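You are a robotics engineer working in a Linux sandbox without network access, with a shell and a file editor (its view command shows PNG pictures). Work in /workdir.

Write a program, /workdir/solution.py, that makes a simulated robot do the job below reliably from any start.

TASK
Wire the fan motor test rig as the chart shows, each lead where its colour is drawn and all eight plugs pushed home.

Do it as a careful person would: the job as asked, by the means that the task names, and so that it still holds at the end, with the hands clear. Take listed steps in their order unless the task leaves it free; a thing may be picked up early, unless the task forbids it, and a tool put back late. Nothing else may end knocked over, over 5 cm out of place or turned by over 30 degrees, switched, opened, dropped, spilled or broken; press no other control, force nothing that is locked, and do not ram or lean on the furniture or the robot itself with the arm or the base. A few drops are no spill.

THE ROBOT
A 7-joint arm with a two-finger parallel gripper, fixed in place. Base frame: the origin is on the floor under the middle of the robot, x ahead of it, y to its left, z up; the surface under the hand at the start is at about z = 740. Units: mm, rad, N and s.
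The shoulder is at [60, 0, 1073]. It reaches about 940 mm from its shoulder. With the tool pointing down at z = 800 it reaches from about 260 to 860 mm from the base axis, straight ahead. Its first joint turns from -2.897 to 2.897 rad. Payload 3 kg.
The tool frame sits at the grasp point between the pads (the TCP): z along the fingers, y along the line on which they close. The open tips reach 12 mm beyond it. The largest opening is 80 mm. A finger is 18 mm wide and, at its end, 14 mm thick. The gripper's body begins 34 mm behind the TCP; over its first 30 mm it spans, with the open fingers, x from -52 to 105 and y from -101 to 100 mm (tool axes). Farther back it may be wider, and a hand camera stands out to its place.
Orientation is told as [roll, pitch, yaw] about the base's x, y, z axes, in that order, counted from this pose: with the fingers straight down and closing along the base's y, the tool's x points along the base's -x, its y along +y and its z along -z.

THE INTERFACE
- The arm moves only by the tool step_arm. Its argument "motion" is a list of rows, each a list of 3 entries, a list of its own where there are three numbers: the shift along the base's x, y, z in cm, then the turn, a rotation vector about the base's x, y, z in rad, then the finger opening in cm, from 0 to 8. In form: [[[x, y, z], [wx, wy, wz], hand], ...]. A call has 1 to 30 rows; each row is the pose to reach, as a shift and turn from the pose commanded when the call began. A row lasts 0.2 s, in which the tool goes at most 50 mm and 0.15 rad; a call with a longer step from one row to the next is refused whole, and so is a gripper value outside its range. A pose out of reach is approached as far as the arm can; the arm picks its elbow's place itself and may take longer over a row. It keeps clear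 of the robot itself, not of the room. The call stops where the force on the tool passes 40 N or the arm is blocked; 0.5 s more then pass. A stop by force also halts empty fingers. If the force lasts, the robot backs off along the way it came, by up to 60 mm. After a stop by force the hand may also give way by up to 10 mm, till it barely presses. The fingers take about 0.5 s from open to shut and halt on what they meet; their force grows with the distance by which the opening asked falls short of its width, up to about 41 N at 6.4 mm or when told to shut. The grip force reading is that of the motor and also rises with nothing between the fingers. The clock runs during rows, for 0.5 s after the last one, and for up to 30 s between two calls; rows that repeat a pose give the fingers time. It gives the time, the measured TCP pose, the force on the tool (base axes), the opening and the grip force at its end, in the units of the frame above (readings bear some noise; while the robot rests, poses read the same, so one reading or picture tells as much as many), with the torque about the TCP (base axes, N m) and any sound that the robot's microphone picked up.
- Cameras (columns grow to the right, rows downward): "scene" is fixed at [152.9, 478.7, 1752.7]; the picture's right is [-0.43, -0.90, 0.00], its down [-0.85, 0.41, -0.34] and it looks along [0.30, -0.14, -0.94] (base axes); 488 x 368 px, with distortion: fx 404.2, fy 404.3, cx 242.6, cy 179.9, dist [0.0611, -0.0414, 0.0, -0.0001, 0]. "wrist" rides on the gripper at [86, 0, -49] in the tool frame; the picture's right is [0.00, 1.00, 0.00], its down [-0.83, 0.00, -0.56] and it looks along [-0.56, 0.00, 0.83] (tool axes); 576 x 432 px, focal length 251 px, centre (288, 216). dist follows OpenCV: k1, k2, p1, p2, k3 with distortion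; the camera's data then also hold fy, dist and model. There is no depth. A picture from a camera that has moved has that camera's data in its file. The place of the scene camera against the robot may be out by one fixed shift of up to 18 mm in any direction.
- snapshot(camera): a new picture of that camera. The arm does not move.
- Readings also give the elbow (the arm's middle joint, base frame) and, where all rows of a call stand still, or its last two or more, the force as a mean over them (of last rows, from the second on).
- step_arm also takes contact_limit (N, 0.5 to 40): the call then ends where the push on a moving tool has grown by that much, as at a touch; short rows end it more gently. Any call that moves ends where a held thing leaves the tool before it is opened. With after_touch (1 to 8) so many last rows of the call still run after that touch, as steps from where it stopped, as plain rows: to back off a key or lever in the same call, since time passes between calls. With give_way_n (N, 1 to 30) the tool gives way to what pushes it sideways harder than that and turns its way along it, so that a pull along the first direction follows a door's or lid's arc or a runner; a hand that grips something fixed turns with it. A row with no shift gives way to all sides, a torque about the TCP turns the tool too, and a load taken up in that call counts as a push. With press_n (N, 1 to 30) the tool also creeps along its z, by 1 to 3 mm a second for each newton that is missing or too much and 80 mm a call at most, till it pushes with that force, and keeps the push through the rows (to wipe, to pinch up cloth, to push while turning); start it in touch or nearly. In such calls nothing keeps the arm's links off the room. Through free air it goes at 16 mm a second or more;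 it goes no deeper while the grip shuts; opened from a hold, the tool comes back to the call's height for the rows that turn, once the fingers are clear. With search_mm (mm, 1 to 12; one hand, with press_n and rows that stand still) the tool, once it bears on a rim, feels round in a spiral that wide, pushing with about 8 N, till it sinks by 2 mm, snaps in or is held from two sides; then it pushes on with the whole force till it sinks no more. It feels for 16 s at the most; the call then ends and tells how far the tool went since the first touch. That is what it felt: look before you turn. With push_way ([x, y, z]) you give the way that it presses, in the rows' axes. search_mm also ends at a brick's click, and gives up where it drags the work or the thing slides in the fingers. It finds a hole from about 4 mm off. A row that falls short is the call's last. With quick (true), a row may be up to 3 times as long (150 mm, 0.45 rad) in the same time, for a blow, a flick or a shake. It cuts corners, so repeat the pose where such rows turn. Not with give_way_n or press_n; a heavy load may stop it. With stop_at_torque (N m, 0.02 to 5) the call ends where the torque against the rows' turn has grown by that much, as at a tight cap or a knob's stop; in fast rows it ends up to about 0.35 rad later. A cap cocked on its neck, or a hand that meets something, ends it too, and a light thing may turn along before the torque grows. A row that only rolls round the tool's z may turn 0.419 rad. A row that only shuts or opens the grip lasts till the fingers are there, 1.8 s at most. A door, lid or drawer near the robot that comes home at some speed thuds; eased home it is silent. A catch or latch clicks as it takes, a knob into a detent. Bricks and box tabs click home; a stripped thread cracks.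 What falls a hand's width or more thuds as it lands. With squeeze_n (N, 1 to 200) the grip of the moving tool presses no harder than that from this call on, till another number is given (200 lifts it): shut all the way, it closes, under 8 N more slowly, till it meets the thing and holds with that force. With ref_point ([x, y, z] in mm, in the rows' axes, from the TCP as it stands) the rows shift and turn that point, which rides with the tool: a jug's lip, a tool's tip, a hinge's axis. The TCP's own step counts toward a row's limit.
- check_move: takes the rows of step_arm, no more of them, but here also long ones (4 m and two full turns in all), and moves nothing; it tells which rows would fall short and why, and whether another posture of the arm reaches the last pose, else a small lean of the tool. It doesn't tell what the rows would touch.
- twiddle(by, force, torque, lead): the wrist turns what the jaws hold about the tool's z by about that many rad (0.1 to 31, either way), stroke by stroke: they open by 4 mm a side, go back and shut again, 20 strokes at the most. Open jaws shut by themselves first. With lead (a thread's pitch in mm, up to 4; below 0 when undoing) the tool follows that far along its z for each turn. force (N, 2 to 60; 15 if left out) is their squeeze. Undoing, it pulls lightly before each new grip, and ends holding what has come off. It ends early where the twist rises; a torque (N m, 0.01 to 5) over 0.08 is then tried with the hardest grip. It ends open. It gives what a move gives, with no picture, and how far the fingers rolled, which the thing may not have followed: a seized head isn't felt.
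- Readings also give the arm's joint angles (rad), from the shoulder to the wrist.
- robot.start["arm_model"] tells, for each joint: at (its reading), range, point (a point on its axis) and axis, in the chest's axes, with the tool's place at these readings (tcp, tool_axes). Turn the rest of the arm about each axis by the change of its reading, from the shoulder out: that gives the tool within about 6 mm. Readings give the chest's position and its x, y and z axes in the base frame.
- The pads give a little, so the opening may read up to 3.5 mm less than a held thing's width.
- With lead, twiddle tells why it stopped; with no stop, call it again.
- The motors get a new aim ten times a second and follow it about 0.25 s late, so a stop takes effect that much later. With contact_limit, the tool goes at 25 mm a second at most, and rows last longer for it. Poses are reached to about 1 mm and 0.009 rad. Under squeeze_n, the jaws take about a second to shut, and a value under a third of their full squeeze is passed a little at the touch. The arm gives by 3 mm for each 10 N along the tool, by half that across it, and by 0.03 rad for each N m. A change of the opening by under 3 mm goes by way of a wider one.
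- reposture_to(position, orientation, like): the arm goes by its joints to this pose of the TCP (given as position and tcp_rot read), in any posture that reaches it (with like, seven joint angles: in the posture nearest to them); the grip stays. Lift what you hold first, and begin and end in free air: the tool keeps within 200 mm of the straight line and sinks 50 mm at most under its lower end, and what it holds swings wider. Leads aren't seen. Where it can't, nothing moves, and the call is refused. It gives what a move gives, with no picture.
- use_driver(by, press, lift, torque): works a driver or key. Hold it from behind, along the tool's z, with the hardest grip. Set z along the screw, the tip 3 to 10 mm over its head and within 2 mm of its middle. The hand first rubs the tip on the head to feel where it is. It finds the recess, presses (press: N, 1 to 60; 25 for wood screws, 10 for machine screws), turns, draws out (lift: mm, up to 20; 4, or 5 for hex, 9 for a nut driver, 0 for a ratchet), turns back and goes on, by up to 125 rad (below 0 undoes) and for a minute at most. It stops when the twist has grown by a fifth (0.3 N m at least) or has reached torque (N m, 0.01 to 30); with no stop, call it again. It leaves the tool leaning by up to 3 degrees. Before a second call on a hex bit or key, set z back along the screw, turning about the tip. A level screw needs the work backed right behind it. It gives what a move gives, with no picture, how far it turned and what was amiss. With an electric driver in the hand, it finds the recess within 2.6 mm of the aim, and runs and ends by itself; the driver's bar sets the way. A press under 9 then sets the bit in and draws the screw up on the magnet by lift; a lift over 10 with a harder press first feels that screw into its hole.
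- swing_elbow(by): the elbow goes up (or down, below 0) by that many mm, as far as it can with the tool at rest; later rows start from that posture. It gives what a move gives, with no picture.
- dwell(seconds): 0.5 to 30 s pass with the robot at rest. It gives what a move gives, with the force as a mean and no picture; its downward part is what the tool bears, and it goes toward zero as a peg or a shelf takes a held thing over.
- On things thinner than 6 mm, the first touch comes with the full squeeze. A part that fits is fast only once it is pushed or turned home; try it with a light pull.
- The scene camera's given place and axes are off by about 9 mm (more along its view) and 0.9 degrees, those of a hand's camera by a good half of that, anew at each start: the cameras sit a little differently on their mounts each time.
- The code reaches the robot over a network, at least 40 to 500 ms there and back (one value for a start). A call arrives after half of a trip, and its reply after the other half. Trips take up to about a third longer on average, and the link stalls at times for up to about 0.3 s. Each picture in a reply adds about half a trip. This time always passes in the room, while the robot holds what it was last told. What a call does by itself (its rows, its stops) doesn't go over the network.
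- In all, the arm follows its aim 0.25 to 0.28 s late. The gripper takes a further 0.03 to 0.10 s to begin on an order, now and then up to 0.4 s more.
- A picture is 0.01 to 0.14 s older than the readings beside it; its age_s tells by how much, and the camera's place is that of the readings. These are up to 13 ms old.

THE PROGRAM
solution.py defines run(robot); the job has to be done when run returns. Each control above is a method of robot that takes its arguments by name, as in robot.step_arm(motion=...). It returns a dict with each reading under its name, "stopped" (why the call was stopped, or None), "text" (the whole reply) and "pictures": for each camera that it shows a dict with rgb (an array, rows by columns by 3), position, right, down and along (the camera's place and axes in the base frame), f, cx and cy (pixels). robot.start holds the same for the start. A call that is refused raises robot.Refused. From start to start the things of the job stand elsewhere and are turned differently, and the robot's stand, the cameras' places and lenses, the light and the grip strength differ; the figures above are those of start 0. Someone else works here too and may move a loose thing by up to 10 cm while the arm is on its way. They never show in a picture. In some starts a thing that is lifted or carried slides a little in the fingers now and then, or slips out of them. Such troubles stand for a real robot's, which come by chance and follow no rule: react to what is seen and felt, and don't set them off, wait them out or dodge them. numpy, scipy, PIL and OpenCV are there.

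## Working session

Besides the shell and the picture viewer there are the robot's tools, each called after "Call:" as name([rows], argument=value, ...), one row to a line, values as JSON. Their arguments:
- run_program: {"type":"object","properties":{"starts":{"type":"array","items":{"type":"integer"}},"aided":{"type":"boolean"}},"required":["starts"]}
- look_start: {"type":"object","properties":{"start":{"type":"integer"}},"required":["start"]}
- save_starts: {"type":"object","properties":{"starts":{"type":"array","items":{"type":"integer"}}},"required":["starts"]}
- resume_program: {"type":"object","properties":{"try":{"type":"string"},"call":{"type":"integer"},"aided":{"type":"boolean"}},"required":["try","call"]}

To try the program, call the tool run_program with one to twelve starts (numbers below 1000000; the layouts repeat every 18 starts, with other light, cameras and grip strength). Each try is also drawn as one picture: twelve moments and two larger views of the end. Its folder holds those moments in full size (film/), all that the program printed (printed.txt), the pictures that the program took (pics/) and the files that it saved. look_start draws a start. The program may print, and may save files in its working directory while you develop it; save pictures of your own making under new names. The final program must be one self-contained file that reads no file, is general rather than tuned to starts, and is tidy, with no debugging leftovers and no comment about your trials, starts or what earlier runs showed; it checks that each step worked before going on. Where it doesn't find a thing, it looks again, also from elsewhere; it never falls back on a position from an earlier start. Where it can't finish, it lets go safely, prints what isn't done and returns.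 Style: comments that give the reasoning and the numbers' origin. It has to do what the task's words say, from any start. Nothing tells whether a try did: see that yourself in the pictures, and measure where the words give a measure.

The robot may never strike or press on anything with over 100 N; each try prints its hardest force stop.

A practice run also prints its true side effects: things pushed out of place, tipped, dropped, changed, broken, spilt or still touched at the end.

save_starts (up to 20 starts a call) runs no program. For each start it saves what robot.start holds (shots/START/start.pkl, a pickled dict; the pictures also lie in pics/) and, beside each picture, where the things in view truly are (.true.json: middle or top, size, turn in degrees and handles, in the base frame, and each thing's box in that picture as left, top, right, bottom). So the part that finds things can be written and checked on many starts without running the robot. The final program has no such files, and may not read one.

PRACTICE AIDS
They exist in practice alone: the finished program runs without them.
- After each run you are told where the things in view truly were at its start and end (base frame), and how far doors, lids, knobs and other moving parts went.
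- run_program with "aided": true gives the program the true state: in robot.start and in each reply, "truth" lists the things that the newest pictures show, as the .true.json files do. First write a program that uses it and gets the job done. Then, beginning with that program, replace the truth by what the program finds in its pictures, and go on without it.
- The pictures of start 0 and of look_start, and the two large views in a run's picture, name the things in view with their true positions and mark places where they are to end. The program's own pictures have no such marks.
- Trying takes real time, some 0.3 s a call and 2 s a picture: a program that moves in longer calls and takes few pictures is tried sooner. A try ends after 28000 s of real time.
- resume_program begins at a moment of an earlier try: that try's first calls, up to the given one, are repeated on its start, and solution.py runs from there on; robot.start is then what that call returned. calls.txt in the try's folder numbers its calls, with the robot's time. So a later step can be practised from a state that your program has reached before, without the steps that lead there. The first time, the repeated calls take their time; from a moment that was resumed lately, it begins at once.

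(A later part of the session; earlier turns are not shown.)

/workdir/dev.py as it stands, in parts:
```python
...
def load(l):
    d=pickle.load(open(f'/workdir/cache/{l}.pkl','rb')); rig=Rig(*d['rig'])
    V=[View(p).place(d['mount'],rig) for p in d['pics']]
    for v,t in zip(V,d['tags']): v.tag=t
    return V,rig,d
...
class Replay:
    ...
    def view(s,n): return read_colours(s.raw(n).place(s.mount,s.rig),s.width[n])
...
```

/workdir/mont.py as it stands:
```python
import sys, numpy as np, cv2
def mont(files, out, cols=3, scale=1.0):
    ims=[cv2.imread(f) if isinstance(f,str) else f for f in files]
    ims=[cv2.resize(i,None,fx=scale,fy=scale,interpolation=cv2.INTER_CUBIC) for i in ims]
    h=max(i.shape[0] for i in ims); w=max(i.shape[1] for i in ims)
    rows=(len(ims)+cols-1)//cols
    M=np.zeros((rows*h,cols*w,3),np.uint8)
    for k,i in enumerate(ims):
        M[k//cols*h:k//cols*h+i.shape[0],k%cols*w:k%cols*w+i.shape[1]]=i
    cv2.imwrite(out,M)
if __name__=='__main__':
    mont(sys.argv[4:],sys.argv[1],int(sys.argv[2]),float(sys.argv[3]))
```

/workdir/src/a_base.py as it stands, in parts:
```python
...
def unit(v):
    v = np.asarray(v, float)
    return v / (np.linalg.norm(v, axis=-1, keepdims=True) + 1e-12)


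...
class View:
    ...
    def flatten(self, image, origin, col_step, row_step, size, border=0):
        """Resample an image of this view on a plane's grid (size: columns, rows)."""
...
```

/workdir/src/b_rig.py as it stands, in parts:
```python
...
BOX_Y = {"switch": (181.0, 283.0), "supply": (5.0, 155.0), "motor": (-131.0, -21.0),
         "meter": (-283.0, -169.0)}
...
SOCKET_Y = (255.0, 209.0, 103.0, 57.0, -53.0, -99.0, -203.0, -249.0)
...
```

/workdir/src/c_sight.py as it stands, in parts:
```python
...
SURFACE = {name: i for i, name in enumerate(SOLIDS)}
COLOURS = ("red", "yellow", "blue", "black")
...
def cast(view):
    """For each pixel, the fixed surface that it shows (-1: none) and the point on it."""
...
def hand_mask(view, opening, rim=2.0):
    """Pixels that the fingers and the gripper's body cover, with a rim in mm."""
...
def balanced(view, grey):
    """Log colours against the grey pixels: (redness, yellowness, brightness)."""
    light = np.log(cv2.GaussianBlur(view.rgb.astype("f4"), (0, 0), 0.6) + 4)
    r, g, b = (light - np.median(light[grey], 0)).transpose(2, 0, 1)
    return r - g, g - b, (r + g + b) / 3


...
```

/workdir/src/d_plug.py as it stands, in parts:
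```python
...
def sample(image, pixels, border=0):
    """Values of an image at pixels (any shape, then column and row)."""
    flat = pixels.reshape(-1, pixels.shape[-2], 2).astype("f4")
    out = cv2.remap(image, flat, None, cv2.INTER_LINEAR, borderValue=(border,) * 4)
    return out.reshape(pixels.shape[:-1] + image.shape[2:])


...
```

```bash
cd /workdir && cat src/h_plan.py src/z_debug.py dev.py lg.py short.py
```

```text
PLUG_OPENING, CABLE_OPENING = 28.0, 16.0   # some 6 mm of play on either side
SOCKETS = MARKS[:len(SOCKET_Y)]
BERTH_X = -170.0                           # a finger's span from the rail, and well short of the table's edge
PIN = np.array([1.0, 0.0, 0.0])
PIN_DOWN = np.array([[0.0, 1.0, 0.0], [0.0, 0.0, -1.0], [-1.0, 0.0, 0.0]])


def make_hold(down, slant, place, lift):
    """The tool's pose in the frame of a plug that it holds by two sides.

    The fingers point to the face "down", at the angle "slant" to the pin (above 0 with the
    camera on the pin's side). The TCP is "place" along the plug and "lift" off its axis."""
    x, z = np.sin(slant) * PIN - np.cos(slant) * down, np.cos(slant) * PIN + np.sin(slant) * down
    return place * PIN - lift * down * np.copysign(1, slant), np.column_stack([x, np.cross(z, x), z])


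def slant_of(hold):
    return np.arctan2(hold[1][0, 0], hold[1][0, 2])


def make_holds():
    """All holds worth trying, as arrays of place, axes, cost and kind (face and slant)."""
    pad, holds = lattice(np.arange(-8.5, 9), [0], np.arange(-8.5, 12)), []
    kinds = product(range(4), np.radians([0, 15, 30, 45, 55, 90, 135, 160, -15, -30, -45, -60, -68, -76, -100, -135, -160]))
    for (kind, (face, slant)), place, lift in product(enumerate(kinds), (-14, -12, -10, -8.5, -5, -2, 2, 6),
                                                      (0, 3, 5, 6.2, 7.5, 8.8, 10.2)):
        p, R = make_hold(turn(face * np.pi / 2 * PIN)[:, 2], slant, place, lift)
        covered = posed(pad, p, R)
        area = (np.abs(covered) < HALF).all(1).sum()
        to_sleeve = np.hypot(covered[:, 0] - SLEEVE_X, covered[:, 2]).min() if face % 2 == 0 else np.inf
        # The gripper's body begins 34 mm behind the TCP; the pin has to stay clear of it.
        behind = (p - (HALF[0] + PIN_LENGTH) * PIN) @ R[:, 2]
        if area >= 90 and to_sleeve > 5.5 and behind < 31 and (place < 0 or abs(slant) > 2):
            holds.append((p, R, ramp(area, 220, 60) + 0.2 * ramp(to_sleeve, 8, 5), kind))
    return [np.array(column) for column in zip(*holds)]


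HOLD_P, HOLD_R, HOLD_COST, HOLD_KIND = make_holds()
# Beyond these slants, the hand's body or its camera meets the rig before the plug is home.
SLANTS_TO_INSERT = np.radians([-77, 56])


def carried(centres, frames, hold):
    """The tool's poses that put a plug, held thus, at these poses."""
    return centres + (frames @ hold[0][..., None])[..., 0], frames @ hold[1]


def cheapest(steps):
    return min((step for step in steps if step and step.cost < np.inf), key=lambda step: step.cost, default=None)


def charged(step, charge, **more):
    return step and SimpleNamespace(**{**vars(step), "cost": step.cost + charge, **more})


class Planner:
    """Rates grasps and places in the scene as last seen. A cost of 1 is a fair risk."""

    def __init__(self, arm, scene, wiring, failures, detours):
        self.arm, self.scene, self.wiring, self.failures, self.detours = arm, scene, wiring, failures, detours
        self.firm, self.soft = scene.firm(), scene.soft()

    def free_sockets(self, colour):
        return [socket for socket in self.wiring[colour] if socket not in self.scene.seated]

    def heading(self, p, R):
        return self.arm.angles(p, R)[0]

    def pose_cost(self, p, R, opening, firm):
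        """Infinite where the hand would hit something or can't reach."""
        fingers, body = firm.clearance(p, R, opening)
        strain = np.maximum(self.arm.strain(p, R), self.arm.strain(p + 60 * UP, R))
        pressed = -self.soft.above(posed(BODY, p, R)).min(-1)
        tight = firm.above(posed(finger_points(opening), p, R), wide=True).min(-1) < -2
        cost = strain + 0.5 * ramp(body, 15, 4) + 0.5 * ramp(pressed, 0, 30) + 0.6 * tight
        return np.where((fingers > 0.8) & (body > 4) & (strain < 1), cost, np.inf)

    def failed_here(self, p, R):
        """A charge for each earlier failure with much the same pose."""
        return sum(ramp(np.linalg.norm(p - q, axis=-1), 40, 10) * (0.3 + ramp((R * S).sum((-1, -2)), 2.6, 2.95))
                   for q, S in self.failures)

    # ----- steps that take hold of a plug

    def grasps(self, plug, firm):
        """The best grasp of each kind. A plug that is rolled may end up held by two edges."""
        level = (np.arctan2(plug.R[2, 2], plug.R[2, 1]) + np.pi / 4) % (np.pi / 2) - np.pi / 4
        rolls = [-0.42, -0.21, 0, 0.21, 0.42] if abs(plug.axis[2]) > 0.7 else np.unique([0, level / 2, level])
        hold, roll = lattice(np.arange(len(HOLD_P)), rolls).T
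        hold = hold.astype(int)
        p, R = carried(plug.centre, plug.R @ turn(np.outer(roll, PIN)), (HOLD_P[hold], HOLD_R[hold]))
        fit = (R[:, 2, 2] < -0.6) & (np.abs(R[:, 2, 1]) < 0.35)
        fit[fit] = firm.above(posed(finger_points(PLUG_OPENING)[::4], p[fit], R[fit])).min(-1) > 0
        if not fit.any():
            return []
        p, R, hold, roll = p[fit], R[fit], hold[fit], roll[fit]
        cables = sum(self.soft.brushed(posed(finger_points(opening), p, R)) for opening in (0, PLUG_OPENING))
        cost = (HOLD_COST[hold] + 0.7 * ramp(np.abs(roll), 0, 0.5) + 4 * cables + self.failed_here(p, R)
                + self.pose_cost(p, R, PLUG_OPENING, firm) + 1.5 * ramp(np.abs(self.arm.forearm_roll(p, R)), 0.8, 1.8)
                + 0.5 * ramp(plug.quality, 0.55, 0.45))
        order = np.argsort(cost)
        return [SimpleNamespace(cost=cost[k], colour=plug.colour, plug=plug, at=plug.centre,
                                p=p[k], R=R[k], hold=(HOLD_P[hold[k]], HOLD_R[hold[k]]))
                for k in order[np.unique(HOLD_KIND[hold[order]], return_index=True)[1]] if cost[k] < np.inf]

    def seats(self, hold, socket, firm, heading):
        """Poses of the tool with the plug home in this socket, the best first."""
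        frames = yawed(np.radians(np.arange(0, 360, 6))) @ PIN_DOWN
        p, R = carried(SOCKETS[socket] + HALF[0] * UP, frames, hold)
        # The cable should leave towards the front, not across a socket that is still free, and
        # be twisted little. A leaning hand has most room if it comes straight from the front.
        ways = frames[:, :, 1]
        cost = (self.pose_cost(p, R, PLUG_OPENING, firm) + 0.5 * (1 + ways[:, 0])
                + 0.3 * np.abs(self.heading(p, R) - heading) + np.hypot(R[:, 0, 2], R[:, 1, 2]) - R[:, 0, 2])
        for other in set(range(len(SOCKETS))) - {socket, *self.scene.seated}:
            apart = SOCKETS[other] - SOCKETS[socket]
            cost += (np.linalg.norm(apart) < 60) * ramp(ways @ unit(apart) + 0.5 * ways[:, 0], 0.3, 1.0)
        return [SimpleNamespace(cost=cost[k], p=p[k], R=R[k], frame=frames[k])
                for k in np.argsort(cost) if cost[k] < np.inf]

    def socket_for(self, end):
        """The socket for a loose end: of two, the one on its side, or the one that isn't covered."""
        def cost(socket):
            # A taut lead would drag its other plug over the rail.
            return (2 * ramp(np.linalg.norm(end.other - SOCKETS[socket]), 0.75 * LEAD_LENGTH, LEAD_LENGTH)
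                    + 0.5 * ((end.at[1] > end.other[1]) != (socket == min(self.wiring[end.colour])))
                    + self.scene.covered(socket, but=end.colour))
        return min(self.free_sockets(end.colour), key=cost)

    def plug_steps(self, end):
        """What can be done by each grasp of an end's plug."""
        plug, socket, steps = end.plug, self.socket_for(end), []
        firm = self.scene.firm(but=plug)
        charge = ramp(plug.sure, 0.7, 0.2) + self.scene.covered(socket, but=plug.colour)
        for grasp in self.grasps(plug, firm):
            slant = slant_of(grasp.hold)
            steps.append(charged(grasp, self.detour(end) - 0.7 + 0.4 * ramp(abs(slant), 1.8, 2.8), kind="lay_out", end=end))
            if SLANTS_TO_INSERT[0] < slant < SLANTS_TO_INSERT[1]:
                steps += [charged(grasp, charge + 0.4 * seat.cost + 0.25 * abs(slant), kind="connect", end=end, socket=socket)
                          for seat in self.seats(grasp.hold, socket, firm, self.heading(grasp.p, grasp.R))[:1]]
        return steps

    def detour(self, end):
        """The charge for a step that only brings a plug into the open; it grows while that doesn't help."""
        return 3.2 + 0.5 * self.detours[end.colour]

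    def spot_cost(self, spots, end):
        """How fit places on the open table are for the plug at this end."""
        cost = np.abs(spots[:, 1] - 0.7 * SOCKET_Y[self.socket_for(end)] - 0.3 * end.at[1]) / 250
        for plug in self.scene.loose:
            if plug is not end.plug:
                cost += 2 * ramp(np.linalg.norm(spots - plug.centre, axis=1), 110, 45)
        for name, points in self.scene.clouds.items():
            if name != end.colour and len(points):
                cost += 1.3 * ramp(cKDTree(points[:, :2]).query(spots[:, :2])[0], 45, 12)
        # A slack lead coils up over its plug; a taut one drags its other end, or pulls at a socket.
        stretch = np.linalg.norm(spots - end.other, axis=1) / LEAD_LENGTH
        anchored = len(self.free_sockets(end.colour)) == 1
        return cost + ramp(stretch, 0.6, 0.25) + ramp(stretch, 0.7, 0.9) * (10 if anchored else 1)

    def berths(self, step):
        """Poses of the tool that lay the held plug on the open table, where it is easy to take."""
        y, heading, pitch = lattice(np.arange(-340, 341, 20), np.radians(np.arange(0, 360, 15)),
                                    np.radians([-25, 0, 25, 45])).T
        R = tool_axes(heading, pitch)
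        frames = R @ step.hold[1].T
        pins, spots = frames[:, :, 0], np.column_stack([np.full(len(y), BERTH_X), y, np.zeros(len(y))])
        p = carried(spots - np.outer((frames[:, 2] @ PLUG_POINTS.T).min(1), UP), frames, step.hold)[0]
        p[:, 2] = np.maximum(p[:, 2], 16)
        # It is taken again with the camera on the tail's side; the cable may turn it a little first.
        again = np.max([self.arm.strain(spots, tool_axes(np.arctan2(pins[:, 1], pins[:, 0]) + spring, -0.3))
                        for spring in (-0.4, 0.4)], 0)
        cost = (self.spot_cost(spots, step.end) + 2 * np.minimum(again, 1) + 2 * np.abs(pins[:, 2] + 0.15)
                + 0.3 * np.abs(self.heading(p, R) - self.heading(step.p, step.R)) + 0.4 * np.abs(pitch)
                + self.pose_cost(p + 4 * UP, R, PLUG_OPENING, self.firm) + self.failed_here(p, R)
                + 1.5 * ramp(np.abs(self.arm.forearm_roll(p, R)), 0.8, 1.8))
        return [SimpleNamespace(cost=cost[k], p=p[k], R=R[k]) for k in np.argsort(cost) if cost[k] < np.inf]

    # ----- steps that take hold of a cable

    def loose_ends(self, colour):
        """Each loose end of a lead: where it is last seen, how much cable may be hidden
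        beyond that, where the other end is, and its plug if that has been made out."""
        plugs = [plug for plug in self.scene.all_plugs() if plug.colour == colour and plug.known]
        cable = Cable(self.scene.clouds[colour], plugs)
        if not plugs and not len(cable.beads):
            return []
        outlets = [plug.outlet for plug in plugs] or [cable.one_end()]
        along, (point, way), length = cable.trace(*outlets)
        if len(plugs) == 2:
            length += np.linalg.norm(point - outlets[1][0])
            hidden = 0
        else:
            outlets.append((point, -way))
            hidden = np.clip((LEAD_LENGTH - length) * (1 if plugs else 0.6), 15, 170)
        ends = []
        for k, plug in enumerate((plugs + [None, None])[:2]):
            if plug not in self.scene.seated.values() and (plug or length):
                ends.append(SimpleNamespace(colour=colour, cable=cable, plug=plug, at=outlets[k][0],
                                            other=outlets[1 - k][0], hidden=0 if plug else hidden,
                                            along=np.abs(along - k * length)))
        return ends

    def fetch(self, end, near=None):
        """The best way to lift an end out by its cable and lay it on the open table."""
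        cable, hang = end.cable, end.along + end.hidden
        usable = (hang > 22) & (hang < LEAD_LENGTH - 90) & (cable.girth < 3.2)
        if near is not None:
            usable &= np.linalg.norm(cable.beads - near, axis=1) < 45
        if not usable.any():
            return None
        bead, turned, pitch = lattice(np.flatnonzero(usable), np.radians([-25, 0, 25, 155, 180, 205]),
                                      np.radians([0, 25])).T
        bead = bead.astype(int)
        at, way, hang = cable.beads[bead], cable.ways[bead], hang[bead]
        at[:, 2] = np.maximum(at[:, 2], ground(at) + 2)
        R = tool_axes(np.arctan2(way[:, 1], way[:, 0]) + turned, pitch)
        # The cable should lie 10 mm above the fingertips, as far as what is under them allows.
        p = at - 2 * R[:, :, 2]
        fingers, body = self.firm.clearance(p, R, CABLE_OPENING)
        rise = np.maximum(np.maximum(0.9 - fingers, 4.1 - body), 0)
        p = p + rise[:, None] * UP
        strangers = self.scene.soft([colour for colour in COLOURS if colour != end.colour])
        cost = (0.8 * ramp(rise, 5, 9) + np.where(rise > 10.5, np.inf, 0) + np.abs(hang - 60) / 120
                + np.abs(np.sin(turned)) + 0.7 * pitch + ramp(cable.girth[bead], 2.2, 3.2) + way[:, 2] ** 2
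                + 2 * cable.crowded(end.along)[bead] + 8 * strangers.brushed(posed(finger_points(0), p, R))
                + 3 * self.soft.brushed(posed(finger_points(CABLE_OPENING + 2), p, R))
                + self.pose_cost(p, R, CABLE_OPENING, self.firm) + self.failed_here(p, R))
        k = np.argmin(cost)
        step = SimpleNamespace(cost=cost[k], kind="fetch", colour=end.colour, end=end, at=at[k], p=p[k], R=R[k],
                               hang=hang[k])
        # The first 70 mm of cable are stiff enough to keep the plug off to one side. What is
        # longer dangles, so the hand then comes down on a slant, towards the other end.
        aside = ((end.plug.centre if end.plug else end.at) - step.at) * [1, 1, 0] * ramp(step.hang, 170, 70)
        aside *= min(1, 55 / (np.linalg.norm(aside) + 1))
        x, y, side = lattice([BERTH_X], np.arange(-340, 341, 20), [-1, 1]).T
        spots = np.column_stack([x, y, np.zeros(len(x))])
        rests = spots - aside + np.outer(side, [0, max(step.hang - 70, 0), 0])
        cost = self.spot_cost(spots, end) + 0.6 * (side * (end.other[1] - y) < 0) + 5 * ramp(np.abs(rests[:, 1]), 330, 370)
        step.spot, step.rest = spots[np.argmin(cost)] - aside, rests[np.argmin(cost)]
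        return step

    # ----- choosing

    def step_for(self, end, near=None):
        """The best step for one loose end."""
        step = cheapest(self.plug_steps(end)) if end.plug else None
        if not step or step.cost > self.detour(end):
            # Fetching doesn't turn a plug, so it is of little use to one that is in the open already.
            in_the_open = ramp(end.plug.centre[0], -120, -140) * ramp(end.plug.centre[0], -240, -220) if step else 0
            step = cheapest([step, charged(self.fetch(end, near), self.detour(end) + 1.2 * in_the_open)])
        # The lead on top goes first, or it would be dragged along. A plug that stands on its pin
        # falls as soon as a lead near it is moved, and one at the table's edge may go over.
        standing = step and step.kind == "connect" and end.plug.axis[2] < -0.9
        return charged(step, 1.0 * self.scene.buried(end.colour, end.cable.beads[end.along < 280])
                       - 1.0 * bool(standing) - 1.0 * ramp(end.at[0], -225, -265))

    def choose(self, like=None):
        """The next step; or, after a closer look, the best one for the same end."""
        steps = []
        for colour in [like.colour] if like else COLOURS:
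            ends = self.loose_ends(colour) if self.free_sockets(colour) else []
            if like:
                ends = sorted(ends, key=lambda end: np.linalg.norm(end.at - like.end.at))[:1]
            steps += [self.step_for(end, like and like.at) for end in ends]
        return cheapest(steps)

import time as _time, pickle as _pickle, traceback as _tb
np.set_printoptions(precision=1, suppress=True, linewidth=200)
_T0=_time.time(); _LOG=[]; _J=[None]; _N=[0]; _TRUTH={}; _OUT=open('log.txt','w'); _RT={}
_BGR=dict(red=(40,40,255),yellow=(0,210,230),blue=(255,110,30),black=(0,0,0))
def _say(*a):
    j=_J[0]; print('[%d %.0fs]'%(_N[0],j.arm.reply.get('time',0) if j else 0),*a,file=_OUT,flush=True)
class _Robot:
    def __init__(s,r): s._r=r; s.start=r.start; s.Refused=r.Refused
    def __getattr__(s,n):
        f=getattr(s._r,n)
        def g(**k):
            t=_time.time(); r=f(**k); _N[0]+=1; e=_RT.setdefault(n,[0,0]); e[0]+=1; e[1]+=_time.time()-t
            if r.get('truth'): _TRUTH['t']=r['truth']
            if n=='step_arm' and (r['stopped'] or 'heard' in r['text']) and 'press_n' not in k:
                _say('   stop:','CONTACT' if 'changed by as much' in (r['stopped'] or '') else (r['stopped'] or '')[:70],r.get('heard',''),'F',r['force'],'w',r['grip_width'])
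            if n=='check_move' and 'would fall short' in r: _say('   check:',r['text'][:300].replace('\n',' '))
            return r
        return g
def _desc(s):
    if not s: return '-'
    arm=_J[0].arm
    h,t,_=arm.angles(s.p,s.R); o='%s %s c%.1f at%s h%d t%d'%(s.kind,s.colour,s.cost,np.round(s.at).astype(int),np.degrees(h),np.degrees(np.linalg.norm(t)))
    if s.kind!='fetch': o+=' a%d q%.2f s%.1f'%(round(np.degrees(slant_of(s.hold))),s.plug.quality,s.plug.sure)
    if s.kind=='connect': o+=' sock%d'%s.socket
    if s.kind=='fetch': o+=' hang%d(hid%d) end%s pz%.1f spot%s'%(s.hang,s.end.hidden,np.round(s.end.at).astype(int),s.p[2],s.spot[:2])
    return o
def _true(colour):
    rig=_J[0].arm.rig
    return [((np.array(o['centre'])-[*rig.t[:2],740])@rig.R,o['tilt']) for o in _TRUTH.get('t',[]) if o['name'].startswith(colour) and 'plug' in o['name']]
def _err(plug):
    T=_true(plug.colour)
    if not T: return ''
    c,t=min(T,key=lambda x:np.linalg.norm(x[0]-plug.at(9,4.5,0)))
    return 'err%s dt%d'%(plug.at(9,4.5,0)-c,np.degrees(np.arccos(-plug.axis[2]))-t)
def _draw(j,step=None):
    im=np.full((460,950,3),235,'u1'); f=lambda p:tuple(int(x) for x in (475-p[1],155-p[0]))
    for n,b in SOLIDS.items():
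        a=np.array(b).T; cv2.rectangle(im,f(a[0]),f(a[1]),(150,190,150),1)
    for y in SOCKET_Y: cv2.circle(im,f([0,y]),3,(150,190,150),1)
    for c,P in j.scene.clouds.items():
        P=P[np.argsort(P[:,2])]; k=np.minimum(P[:,2:]/130,.7); col=np.array(_BGR[c])*(1-k)+k*np.array((255,255,255) if c!='black' else (255,0,255))
        u,v=np.clip(475-P[:,1],0,948).astype(int),np.clip(155-P[:,0],0,458).astype(int)
        for a in (0,1):
            for b in (0,1): im[v+a,u+b]=col
    for p in j.scene.all_plugs():
        col=(0,160,0) if p.known else (160,160,160)
        cv2.line(im,f(p.at(-17,0,0)),f(p.tip),col,2); cv2.line(im,f(p.at(6,0,0)),f(p.at(6,16,0)),col,2)
    if step:
        for sgn in (-1,1): cv2.line(im,f(step.p+step.R@[-9,sgn*12,5]),f(step.p+step.R@[9,sgn*12,5]),(255,0,255),3)
        to=step.spot if step.kind=='fetch' else SOCKETS[step.socket] if step.kind=='connect' else step.p
        cv2.arrowedLine(im,f(step.p),f(to),(255,0,255),1,tipLength=0.05)
        if step.kind=='fetch': cv2.line(im,f(to),f(step.rest),(255,0,255),1)
    cv2.putText(im,'%d %s'%(_N[0],step.kind if step else ''),(10,25),0,.8,(0,0,0),2)
    cv2.imwrite('plan%04d.png'%_N[0],im)
def _wrap(cls,name,before=None,after=None):
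    f=getattr(cls,name)
    def g(s,*a,**k):
        if before: before(s,*a,**k)
        r=f(s,*a,**k)
        if after: after(s,r,*a,**k)
        return r
    setattr(cls,name,g)
_SUM=[]
def _state(j):
    return dict(rig=j.arm.rig.pose,mount=j.arm.mount,clouds={c:P.astype('i2') for c,P in j.scene.clouds.items()},failures=list(j.failures),detours=dict(j.detours),wiring=j.wiring,
      loose=[(p.colour,p.centre,p.R,p.quality,p.sure) for p in j.scene.loose],seated={k:(p.colour,p.centre,p.R,p.quality,p.sure) for k,p in j.scene.seated.items()})
def _b(s,step):
    _say('STEP',_desc(step),_err(step.plug) if step.kind!='fetch' else ''); _draw(s,step); _LOG.append(('state',_N[0],_state(s))); _SUM.append('%s%s'%(step.kind[0].upper(),step.colour[:3]))
def _a(s,r,step):
    _say('  ->',r,'q',np.array(s.arm.reply['joint angles'])); _SUM[-1]+='' if r else '!%d'%_N[0]
for _n in ('fetch','lay_out','connect'): _wrap(Job,_n,_b,_a)
_wrap(Planner,'choose',None,lambda s,r,like=None:_say('rough' if like is None else 'fine ',_desc(r)) if like is None or r is None or np.linalg.norm(r.at-like.at)>55 else None)
_wrap(Job,'take',None,lambda s,r,step,*a:_say('  take',r,'w',s.arm.width,'off',s.arm.measured()[0]-step.p))
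_wrap(Job,'unwind',lambda s:_say('  unwind',s.arm.p,np.array(s.arm.reply['joint angles'])))
_wrap(Job,'set_down',lambda s,*a:_say('  set_down',s.arm.p,'w',s.arm.width))
_wrap(Job,'sees',None,lambda s,r,*a:None if r else _say('  not seen'))
def _held(s,step):
    R=s.arm.R@step.hold[1].T; p=Plug(step.colour,s.arm.p-R@step.hold[0],R); T=_true(p.colour)
    if not T: return ''
    rig=s.arm.rig; o=min([o for o in _TRUTH['t'] if o['name'].startswith(p.colour) and 'plug' in o['name']],key=lambda o:np.linalg.norm((np.array(o['centre'])-[*rig.t[:2],740])@rig.R-p.centre))
    return '%s dt%d'%(np.round((p.at(9,4.5,0)-(np.array(o['centre'])-[*rig.t[:2],740])@rig.R)@R).astype(int),np.degrees(np.arccos(-p.axis[2]))-o['tilt'])
_ck=Job.check_hold
def _h(s,step):
    h0=step.hold; r=_ck(s,step); h1=step.hold; step.hold=h0; e0=_held(s,step); step.hold=h1
    _say('  held',r,'w',s.arm.width,e0,'>',_held(s,step),'' if e0 else 'fix%s a%d'%(h1[0]-h0[0],np.degrees(slant_of(h1)-slant_of(h0))))
    _LOG.append(('held',_N[0],step.colour,h0,s.arm.width,_TRUTH.get('t'))); return r
Job.check_hold=_h
_wrap(Job,'insert',None,lambda s,r,step:_say('  insert',r))
_wrap(Job,'press_home',None,lambda s,r,k:_say('  HOME',k,r,_HH[0]))
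_HH=[0]
_wrap(Job,'lay_plug',None,lambda s,r,step:_say('  laid',r,np.round(s.arm.p[:2]),'h%d'%np.degrees(s.arm.angles(s.arm.p,s.arm.R)[0])))
_wrap(Job,'carry_to',None,lambda s,r,places,f:_say('  carry_to FAILED',len(places)) if not r else _say('  seat h%d c%.1f'%(np.degrees(s.arm.angles(r.p,r.R)[0]),r.cost)) if hasattr(r,'frame') else None)
_wrap(Arm,'press',None,lambda s,r,f,**k:_say('  P%d z%.1f F%d'%(f,s.p[2],s.reply['force'][2]),s.reply.get('heard',''),np.round(s.reply.get('the tool went since the first touch',[])).astype(int) if k else ''))
def _g(s,r,*poses,**k):
    if k.get('contact_limit')==25: _HH[0]='%.1f F%d'%(s.measured()[0][2]-98.3,s.reply['force'][2])
    if not r and not s.reply['stopped']: _say('   short',s.p,'wanted',poses[-1][0] if poses else None,np.array(s.reply['joint angles']))
_wrap(Arm,'go',None,_g)
_wrap(Arm,'picture',None,lambda s,r:_LOG.append(('pic',_N[0],s.width)))
_wrap(Scene,'update',None,lambda s,r,views,low,high:_LOG.append(('update',_N[0],len(views),low,high,_TRUTH.get('t'))))
_init=Job.__init__
def _i(s,robot): _init(s,robot); _J[0]=s
Job.__init__=_i
_CAP=[99,99]
_pl=Job.look_closely
def _lc(s,p):
    if len(_SUM)>=_CAP[0] or sum('!' in x for x in _SUM)>=_CAP[1]: raise Stuck('cap')
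    return _pl(s,p)
Job.look_closely=_lc
_run=run
def run(robot):
    try: _run(_Robot(robot))
    except Exception: print(_tb.format_exc()[-900:])
    j=_J[0]; _draw(j); _LOG.append(('state',_N[0],_state(j))); _pickle.dump(_LOG,open('log.pkl','wb'))
    _say(_RT,_time.process_time())
    print('seated',len(j.scene.seated),' '.join(_SUM),'| calls',_N[0],'sim %d real %d'%(j.arm.reply['time'],_time.time()-_T0))
import glob,pickle,json,time,sys,os
for _f in sorted(glob.glob('/workdir/src/[a-y]_*.py')): exec(compile(open(_f).read(),_f,'exec'))
from mont import mont
np.set_printoptions(precision=2,suppress=True,linewidth=200)
def load(l):
    d=pickle.load(open(f'/workdir/cache/{l}.pkl','rb')); rig=Rig(*d['rig'])
    V=[View(p).place(d['mount'],rig) for p in d['pics']]
    for v,t in zip(V,d['tags']): v.tag=t
    return V,rig,d
BGR=dict(red=(40,40,255),yellow=(0,210,230),blue=(255,110,30),black=(0,0,0))
def plan_img(cloud,s=1.0):
    im=np.full((int(460*s),int(950*s),3),235,'u1')
    f=lambda p:np.stack([(475-p[...,1])*s,(155-p[...,0])*s],-1)
    for n,b in SOLIDS.items():
        a=f(np.array(b).T).astype(int); cv2.rectangle(im,tuple(a[0]),tuple(a[1]),(150,190,150),1)
    for y in SOCKET_Y: cv2.circle(im,tuple(f(np.array([0,y])).astype(int)),3,(150,190,150),1)
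    A=[(p,c) for c,P in cloud.items() for p in P]; A.sort(key=lambda x:x[0][2])
    for p,c in A:
        q=f(p).astype(int); k=min(p[2]/130,.7); col=tuple(float(x) for x in np.array(BGR[c])*(1-k)+k*np.array((255,255,255) if c!='black' else (255,0,255)))
        cv2.rectangle(im,tuple(q-int(s*.9)),tuple(q+int(s*.9)),col,-1)
    return im,f
class Replay:
    def __init__(s,d):
        s.d=d if '/' in d else glob.glob(f'/workdir/runs/{d.split("_")[0]}_start{d.split("_")[1]}')[0]
        s.L=pickle.load(open(s.d+'/log.pkl','rb'))
        F=sorted((f for f in glob.glob(s.d+'/pics/*_wrist.png') if '/000_' not in f),key=lambda f:int(os.path.basename(f).split('_')[0]))
        P=[x for x in s.L if x[0]=='pic']; s.files={x[1]:f for x,f in zip(P,F)}; s.width={x[1]:x[2] for x in P}
        s.states={x[1]:x[2] for x in s.L if x[0]=='state'}; st=s.states[max(s.states)]
        s.rig,s.mount=Rig(*st['rig']),st['mount']; s.updates={x[1]:x[2:] for x in s.L if x[0]=='update'}
    def raw(s,n):
        j=json.load(open(s.files[n][:-3]+'json')); j['rgb']=cv2.imread(s.files[n])[...,::-1]; return View(j)
    def view(s,n): return read_colours(s.raw(n).place(s.mount,s.rig),s.width[n])
    def last(s,n,k): return [m for m in s.files if m<=n][-k:]
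    def group(s,n):
        n=max(m for m in s.updates if m<=n); k,low,high,T=s.updates[n]; return [s.view(m) for m in s.last(n,k)],low,high
    def scene(s,n):
        st=s.states[max(m for m in s.states if m<=n)]; sc=Scene(); sc.clouds={c:P.astype(float) for c,P in st['clouds'].items()}
        def mk(p): q=Plug(*p[:4]); q.sure=p[4]; return q
        sc.loose=[mk(p) for p in st['loose']]; sc.seated={k:mk(p) for k,p in st['seated'].items()}
        class F: start=dict(tcp_rot=[0,0,0],position=[200,400,1000])
        arm=Arm(F); arm.use(s.rig)
        return Planner(arm,sc,st['wiring'],st['failures'],Counter(st.get('detours',{})))
    def bgr(s,n): return cv2.imread(s.files[n])
def draw_plug(im,v,p,col=(0,255,0),k=1):
    for q in v.project(outline(p,v.t)[0]): cv2.circle(im,tuple(((q+.5)*k).astype(int)),1,col,-1)
    for a,b in ((p.at(17,0,0),p.tip),(p.at(6,7,0),p.at(6,16,0))): cv2.line(im,*[tuple(((v.project(x)+.5)*k).astype(int)) for x in (a,b)],col,1)
import sys,glob,re
# lg.py RUN [starts] [f]: compact steps; f = failed only
run=sys.argv[1]; only=[a for a in sys.argv[2:] if a.isdigit()]; F='f' in sys.argv[2:]; K=[a for a in sys.argv[2:] if a in('fetch','connect','lay_out')]
lo=[int(a[1:]) for a in sys.argv[2:] if a[0]=='>' or a[0]=='n']; lo=lo[0] if lo else 0
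for d in sorted(glob.glob(f'runs/{run}_*')):
    st=d.split('start')[1]
    if only and st not in only: continue
    T=open(d+'/log.txt').read()
    for m in re.finditer(r'\[(\d+) \d+s\] STEP (.*?)  -> (\w+)',T,re.S):
        n,b,res=m.groups()
        if F and res=='True' or K and not b.startswith(K[0]) or int(n)<lo: continue
        L=[re.sub(r'^\[(\d+) \d+s\]\s*','',l) for l in b.split('\n')[:-1]]
        o=[]
        for l in L:
            l=re.sub(r'\s+',' ',l).replace('[ ','[').replace(' ]',']').replace('None','').replace('True','T').replace('False','F!')
            l=re.sub(r'stop: CONTACT F (\[.*?\]).*',lambda k:'X%s'%[round(float(x)) for x in k.group(1)[1:-1].split(',')],l)
            l=re.sub(r'pressed \[.*? (\S+)\] \[.*?\]',r'P z\1',l).replace('it sank and bears again, or is h','sank').replace('array','')
            l=re.sub(r'take T w (\S+) off.*',r'w\1',l); l=re.sub(r'laid \(\((.*?)\), .*?dz(\S+)\', \'(h\S+)\'\)',r'laid\1 dz\2 \3',l)
            l=re.sub(r'(-?\d+\.\d)\d*',r'\1',l); l=re.sub(r'\.(?=[ \]])','',l); l=re.sub(r'regrasp T.*','',l); l=l.replace('insert T','IN')
            if l.strip(): o.append(l[:100])
        print(st,n,'OK' if res=='True' else 'FAIL','|','; '.join(o).replace(', ',','))
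_CAP[:]=[7,4]
```

```bash
cd /workdir && cat > t27.py <<'E'
from dev import *
ims=[]
for l in (0,5,12):
    V,rig,d=load(l)
    v=V[1]; print(v.t, v.tag)
    im=v.rgb[::-1,::-1,::-1]
    ims.append(cv2.resize(im[20:200,130:450],None,fx=3,fy=3,interpolation=cv2.INTER_CUBIC))
cv2.imwrite('v/a.png',np.vstack(ims[:2]))
E
python t27.py; cat shots/0/pics/000_scene.true.json | python -c "
import json,sys
d=json.load(sys.stdin)
for o in (d if isinstance(d,list) else d.get('things',d)): 
    if 'chart' in str(o): print(o)"; ls cache
```

```text
[-231.41  -59.6   342.44] chart
[-213.86  -68.48  329.31] chart
[-227.8   -60.9   344.52] chart
0.pkl
1.pkl
10.pkl
11.pkl
12.pkl
13.pkl
14.pkl
15.pkl
16.pkl
17.pkl
2.pkl
3.pkl
4.pkl
5.pkl
6.pkl
7.pkl
8.pkl
9.pkl
cloud0.pkl
cloud1.pkl
cloud10.pkl
cloud11.pkl
cloud12.pkl
cloud13.pkl
cloud14.pkl
cloud15.pkl
cloud16.pkl
cloud17.pkl
cloud2.pkl
cloud3.pkl
cloud4.pkl
cloud5.pkl
cloud6.pkl
cloud7.pkl
cloud8.pkl
cloud9.pkl
```

View /workdir/v/a.png

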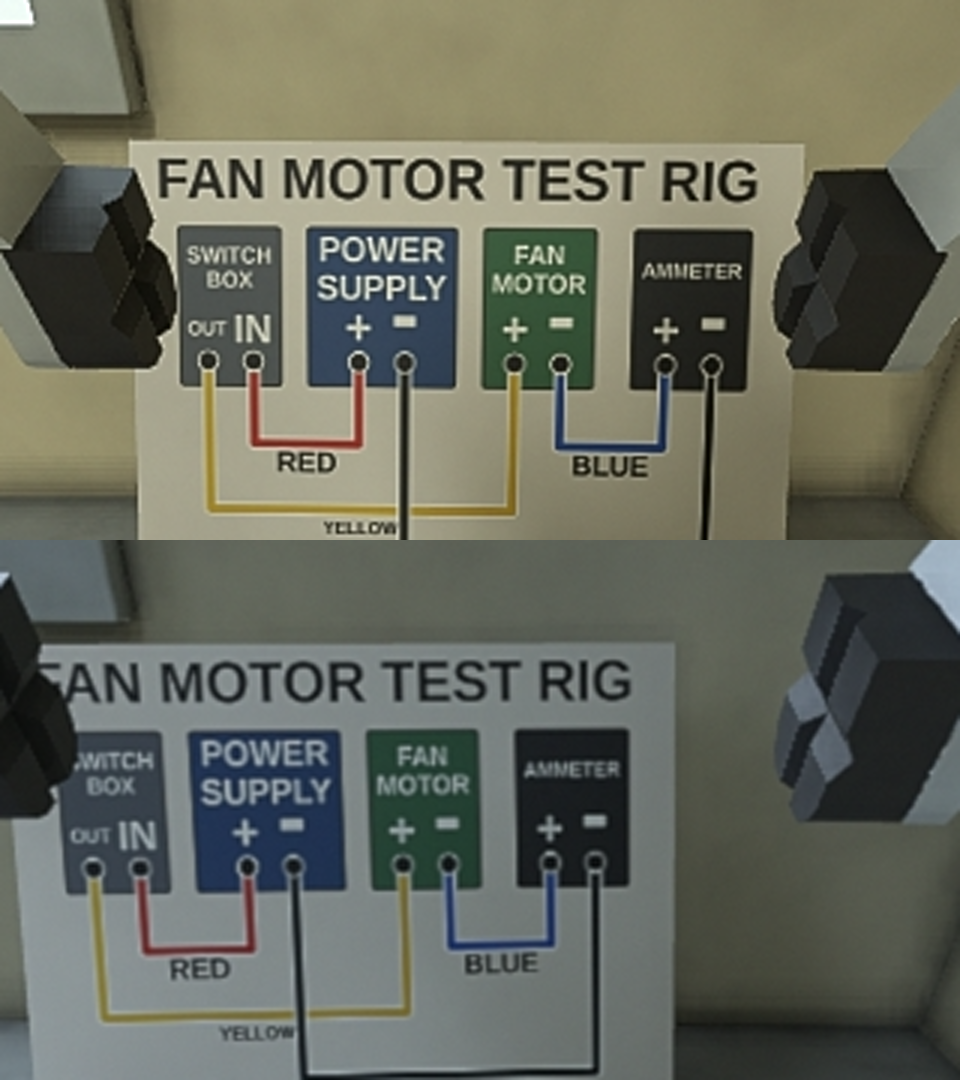

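```bash
cd /workdir && cat > src/c_wiring.py <<'E'
def drawn_box(pixels):
    """The middle of the lower edge of the largest patch, as (column, row); None if there is none."""
    # Opening by 15 mm takes off the lines, and closing fills in the lettering.
    patches = cv2.morphologyEx(pixels.astype("u1"), cv2.MORPH_CLOSE, np.ones((9, 9), "u1"))
    patches = cv2.morphologyEx(patches, cv2.MORPH_OPEN, np.ones((15, 15), "u1"))
    count, labels, stats, _ = cv2.connectedComponentsWithStats(patches)
    if count < 2:
        return None
    rows, cols = np.nonzero(labels == 1 + np.argmax(stats[1:, cv2.CC_STAT_AREA]))
    low = cols[rows > rows.max() - 40]
    return np.array([(low.min() + low.max()) / 2, np.percentile(rows, 99)])


def read_chart(view):
    """The two sockets of each colour, or None if this view doesn't show them all plainly.

    The chart draws the boxes to scale and in their order on the table, and a line leaves
    each socket straight downwards. The blue and the green box give the place and the scale."""
    hand = hand_mask(view, 80.0)
    colours = np.dstack([*balanced(view, (cast(view)[0] == SURFACE["table"]) & ~hand), hand]).astype("f4")
    # A plane with 1 mm cells about where the chart leans, from its top to above the real boxes.
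    flat = view.flatten(colours, np.array([280.0, 400.0, 330.0]), [0, -1, 0], [-0.4, 0, -0.92], (800, 260))
    red, yellow, _, hidden = flat.transpose(2, 0, 1)
    supply = drawn_box((red < -0.15) & (yellow < -0.3) & (hidden == 0))
    motor = drawn_box((red < -0.25) & (yellow > 0.1) & (hidden == 0))
    if supply is None or motor is None:
        return None
    right = unit(motor - supply)
    window = (np.arange(8, 24)[:, None, None] * np.array([-right[1], right[0]])
              + np.arange(-14, 15)[:, None] * right)
    wiring = {colour: [] for colour in COLOURS}
    for socket, y in enumerate(SOCKET_Y):
        share = (y - np.mean(BOX_Y["supply"])) / (np.mean(BOX_Y["motor"]) - np.mean(BOX_Y["supply"]))
        strip = sample(flat, supply + share * (motor - supply) + window, border=1).mean(0)
        ink = strip - np.median(strip, 0)
        red, yellow, bright, _ = ink[np.argmax(np.linalg.norm(ink, axis=1))]
        scores = [red, yellow, (-red - yellow) / 1.1, -bright - np.hypot(red, yellow)]
        if strip[:, 3].any() or max(scores) < 0.25:
            return None
        wiring[COLOURS[np.argmax(scores)]].append(socket)
    return wiring if all(len(sockets) == 2 for sockets in wiring.values()) else None
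E
cat > t28.py <<'E'
from dev import *
import inspect
src=open('src/c_wiring.py').read().replace("        if strip[:, 3].any()","        print('%s %.2f/%.2f @%d'%(COLOURS[np.argmax(scores)][:3],*sorted(scores)[:-3:-1],np.argmax(np.linalg.norm(ink, axis=1))-14),end='|')\n        if strip[:, 3].any()").replace("    if supply is None","    FL.append(view.flatten(view.rgb, np.array([280.0, 400.0, 330.0]), [0, -1, 0], [-0.4, 0, -0.92], (800, 260))[...,::-1].copy()); [cv2.circle(FL[-1],tuple(int(x) for x in q),3,(0,0,255),-1) for q in (supply,motor) if q is not None]\n    if supply is None")
FL=[]; exec(src)
for l in range(18):
    V,rig,d=load(l); w=read_chart(V[1]); print(l, w==dict(red=[1, 2], yellow=[0, 4], blue=[5, 6], black=[3, 7]))
im=np.hstack([np.vstack(FL[k*6:k*6+6]) for k in range(3)]); cv2.imwrite('v/a.png',cv2.resize(im,None,fx=.55,fy=.55,interpolation=cv2.INTER_AREA))
E
python t28.py
```

```text
red 0.28/0.03 @8|red 0.49/0.02 @-8|bla 0.69/0.02 @-14|blu 0.00/0.00 @-14|0 False
red 0.14/0.02 @4|1 False
2 False
yel 0.11/0.08 @-14|3 False
red 0.21/0.03 @4|4 False
bla 0.09/0.01 @-7|5 False
bla 0.04/0.02 @-14|6 False
blu 0.06/-0.01 @7|7 False
yel 0.01/0.00 @-14|8 False
red 0.20/0.03 @5|9 False
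blu 0.11/-0.01 @14|10 False
red 0.16/0.00 @14|11 False
red 0.04/-0.00 @14|12 False
13 False
bla 0.08/0.07 @-14|14 False
blu 0.06/0.00 @13|15 False
yel 0.01/-0.00 @14|16 False
red 0.25/0.06 @7|red 0.44/0.02 @-9|bla 0.66/0.01 @-14|blu 0.00/-0.00 @-14|17 False
```

View /workdir/v/a.png

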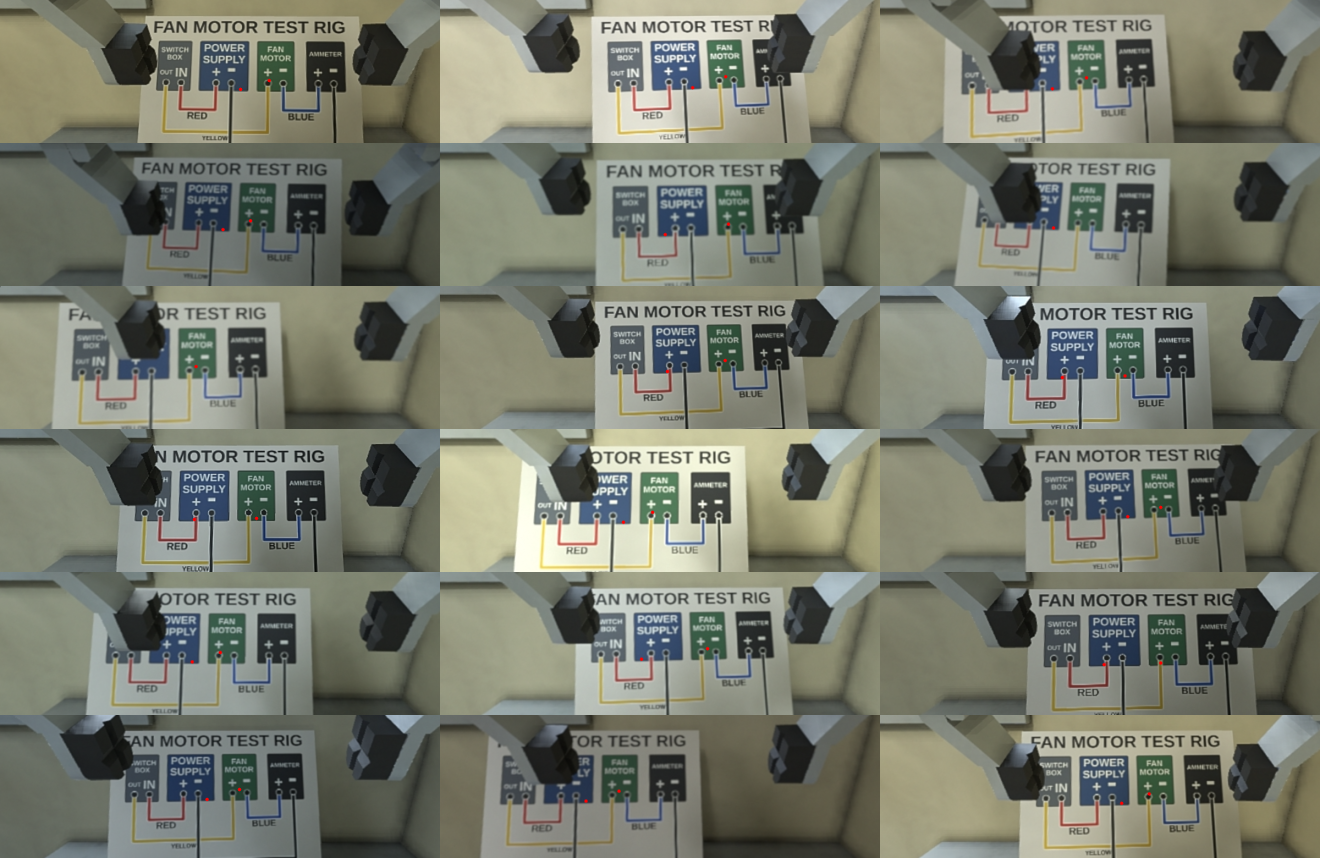

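```bash
cd /workdir && python - <<'E'
s=open('src/c_wiring.py').read()
a=s.index("    # Opening by 15 mm"); b=s.index("def read_chart")
s=s[:a]+'''    patches = cv2.morphologyEx(pixels.astype("u1"), cv2.MORPH_CLOSE, np.ones((9, 9), "u1"))
    count, labels, stats, _ = cv2.connectedComponentsWithStats(patches)
    if count < 2:
        return None
    patch = labels == 1 + np.argmax(stats[1:, cv2.CC_STAT_AREA])
    # A line of the box's own colour may hang from it, but is far narrower.
    bottom = np.flatnonzero(patch.sum(1) > 0.5 * patch.sum(1).max())[-1]
    cols = np.flatnonzero(patch[max(bottom - 25, 0):bottom + 1].any(0))
    return np.array([(cols[0] + cols[-1]) / 2, bottom])


'''+s[b:]
open('src/c_wiring.py','w').write(s)
E
python t28.py
```

```text
yel 0.57/0.10 @1|red 0.65/0.07 @0|red 0.62/0.06 @0|bla 1.07/0.06 @0|yel 0.59/0.13 @0|blu 0.67/0.16 @0|blu 0.65/0.19 @1|bla 1.28/0.29 @1|0 True
yel 0.26/0.06 @2|1 False
red 0.00/0.00 @14|2 False
yel 0.62/0.11 @-2|red 0.70/0.02 @-2|red 0.68/0.03 @-1|bla 1.08/0.12 @0|yel 0.60/0.12 @0|blu 0.82/0.10 @0|blu 0.83/0.11 @0|bla 1.32/0.11 @1|3 True
red 0.48/0.03 @-9|bla 0.01/0.00 @14|4 False
yel 0.48/0.10 @-2|red 0.56/0.02 @-1|red 0.58/0.05 @0|bla 0.87/0.10 @0|yel 0.38/0.11 @0|blu 0.52/0.09 @1|blu 0.63/0.09 @-1|bla 1.05/0.10 @-1|5 True
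yel 0.45/0.10 @-4|red 0.51/0.03 @-2|red 0.52/0.02 @0|bla 0.86/0.01 @1|yel 0.40/0.10 @1|blu 0.50/0.12 @2|blu 0.39/0.12 @0|bla 0.91/0.04 @-1|6 True
yel 0.37/0.08 @-3|red 0.35/0.06 @-2|red 0.35/0.07 @0|bla 0.61/0.04 @1|yel 0.32/0.09 @1|blu 0.39/0.08 @2|blu 0.34/0.08 @1|bla 0.58/0.02 @0|7 True
yel 0.55/0.11 @-4|red 0.64/0.03 @-2|red 0.67/0.04 @0|bla 1.16/0.03 @1|yel 0.59/0.13 @1|blu 0.72/0.14 @1|blu 0.68/0.11 @-1|bla 1.16/0.07 @-1|8 True
red 0.52/0.02 @-3|blu 0.00/-0.00 @-14|9 False
yel 0.40/0.09 @-2|red 0.45/0.04 @-1|red 0.44/0.04 @1|bla 0.78/0.04 @1|yel 0.32/0.09 @1|blu 0.39/0.09 @0|blu 0.49/0.11 @-1|bla 0.75/0.01 @-2|10 True
blu 0.00/0.00 @-14|11 False
yel 0.00/0.00 @-14|12 False
bla 0.00/0.00 @-13|13 False
yel 0.57/0.10 @-2|red 0.65/0.01 @-2|red 0.62/0.02 @-1|bla 1.00/0.10 @0|yel 0.58/0.13 @0|blu 0.66/0.10 @0|blu 0.67/0.11 @-1|bla 1.26/0.08 @-1|14 True
yel 0.47/0.10 @-5|red 0.54/0.03 @-3|red 0.53/0.04 @0|bla 0.89/0.02 @1|yel 0.40/0.10 @2|blu 0.49/0.12 @2|blu 0.44/0.13 @0|bla 0.91/0.06 @-1|15 True
yel 0.57/0.11 @-3|red 0.64/0.02 @-2|red 0.64/0.07 @0|bla 1.04/0.04 @1|yel 0.57/0.13 @1|blu 0.66/0.13 @1|blu 0.69/0.13 @0|bla 1.24/0.07 @0|16 True
yel 0.51/0.10 @-2|17 False
```

```bash
cd /workdir && cat > t29.py <<'E'
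from dev import *
ims=[]
for l in (1,2,4,9,11,12,13,17):
    V,rig,d=load(l); view=V[1]
    hand = hand_mask(view, 80.0)
    colours = np.dstack([*balanced(view, (cast(view)[0] == SURFACE["table"]) & ~hand), hand]).astype("f4")
    flat = view.flatten(colours, np.array([280.0, 400.0, 330.0]), [0, -1, 0], [-0.4, 0, -0.92], (800, 260))
    red, yellow, br, hidden = flat.transpose(2, 0, 1)
    im=np.dstack([(red < -0.15) & (yellow < -0.3),(red < -0.25) & (yellow > 0.1),hidden>0]).astype('u1')*255
    ims.append(im)
cv2.imwrite('v/a.png',cv2.resize(np.hstack([np.vstack(ims[:4]),np.vstack(ims[4:])]),None,fx=.6,fy=.6,interpolation=cv2.INTER_AREA))
E
python t29.py
```

```text
(no output)
```

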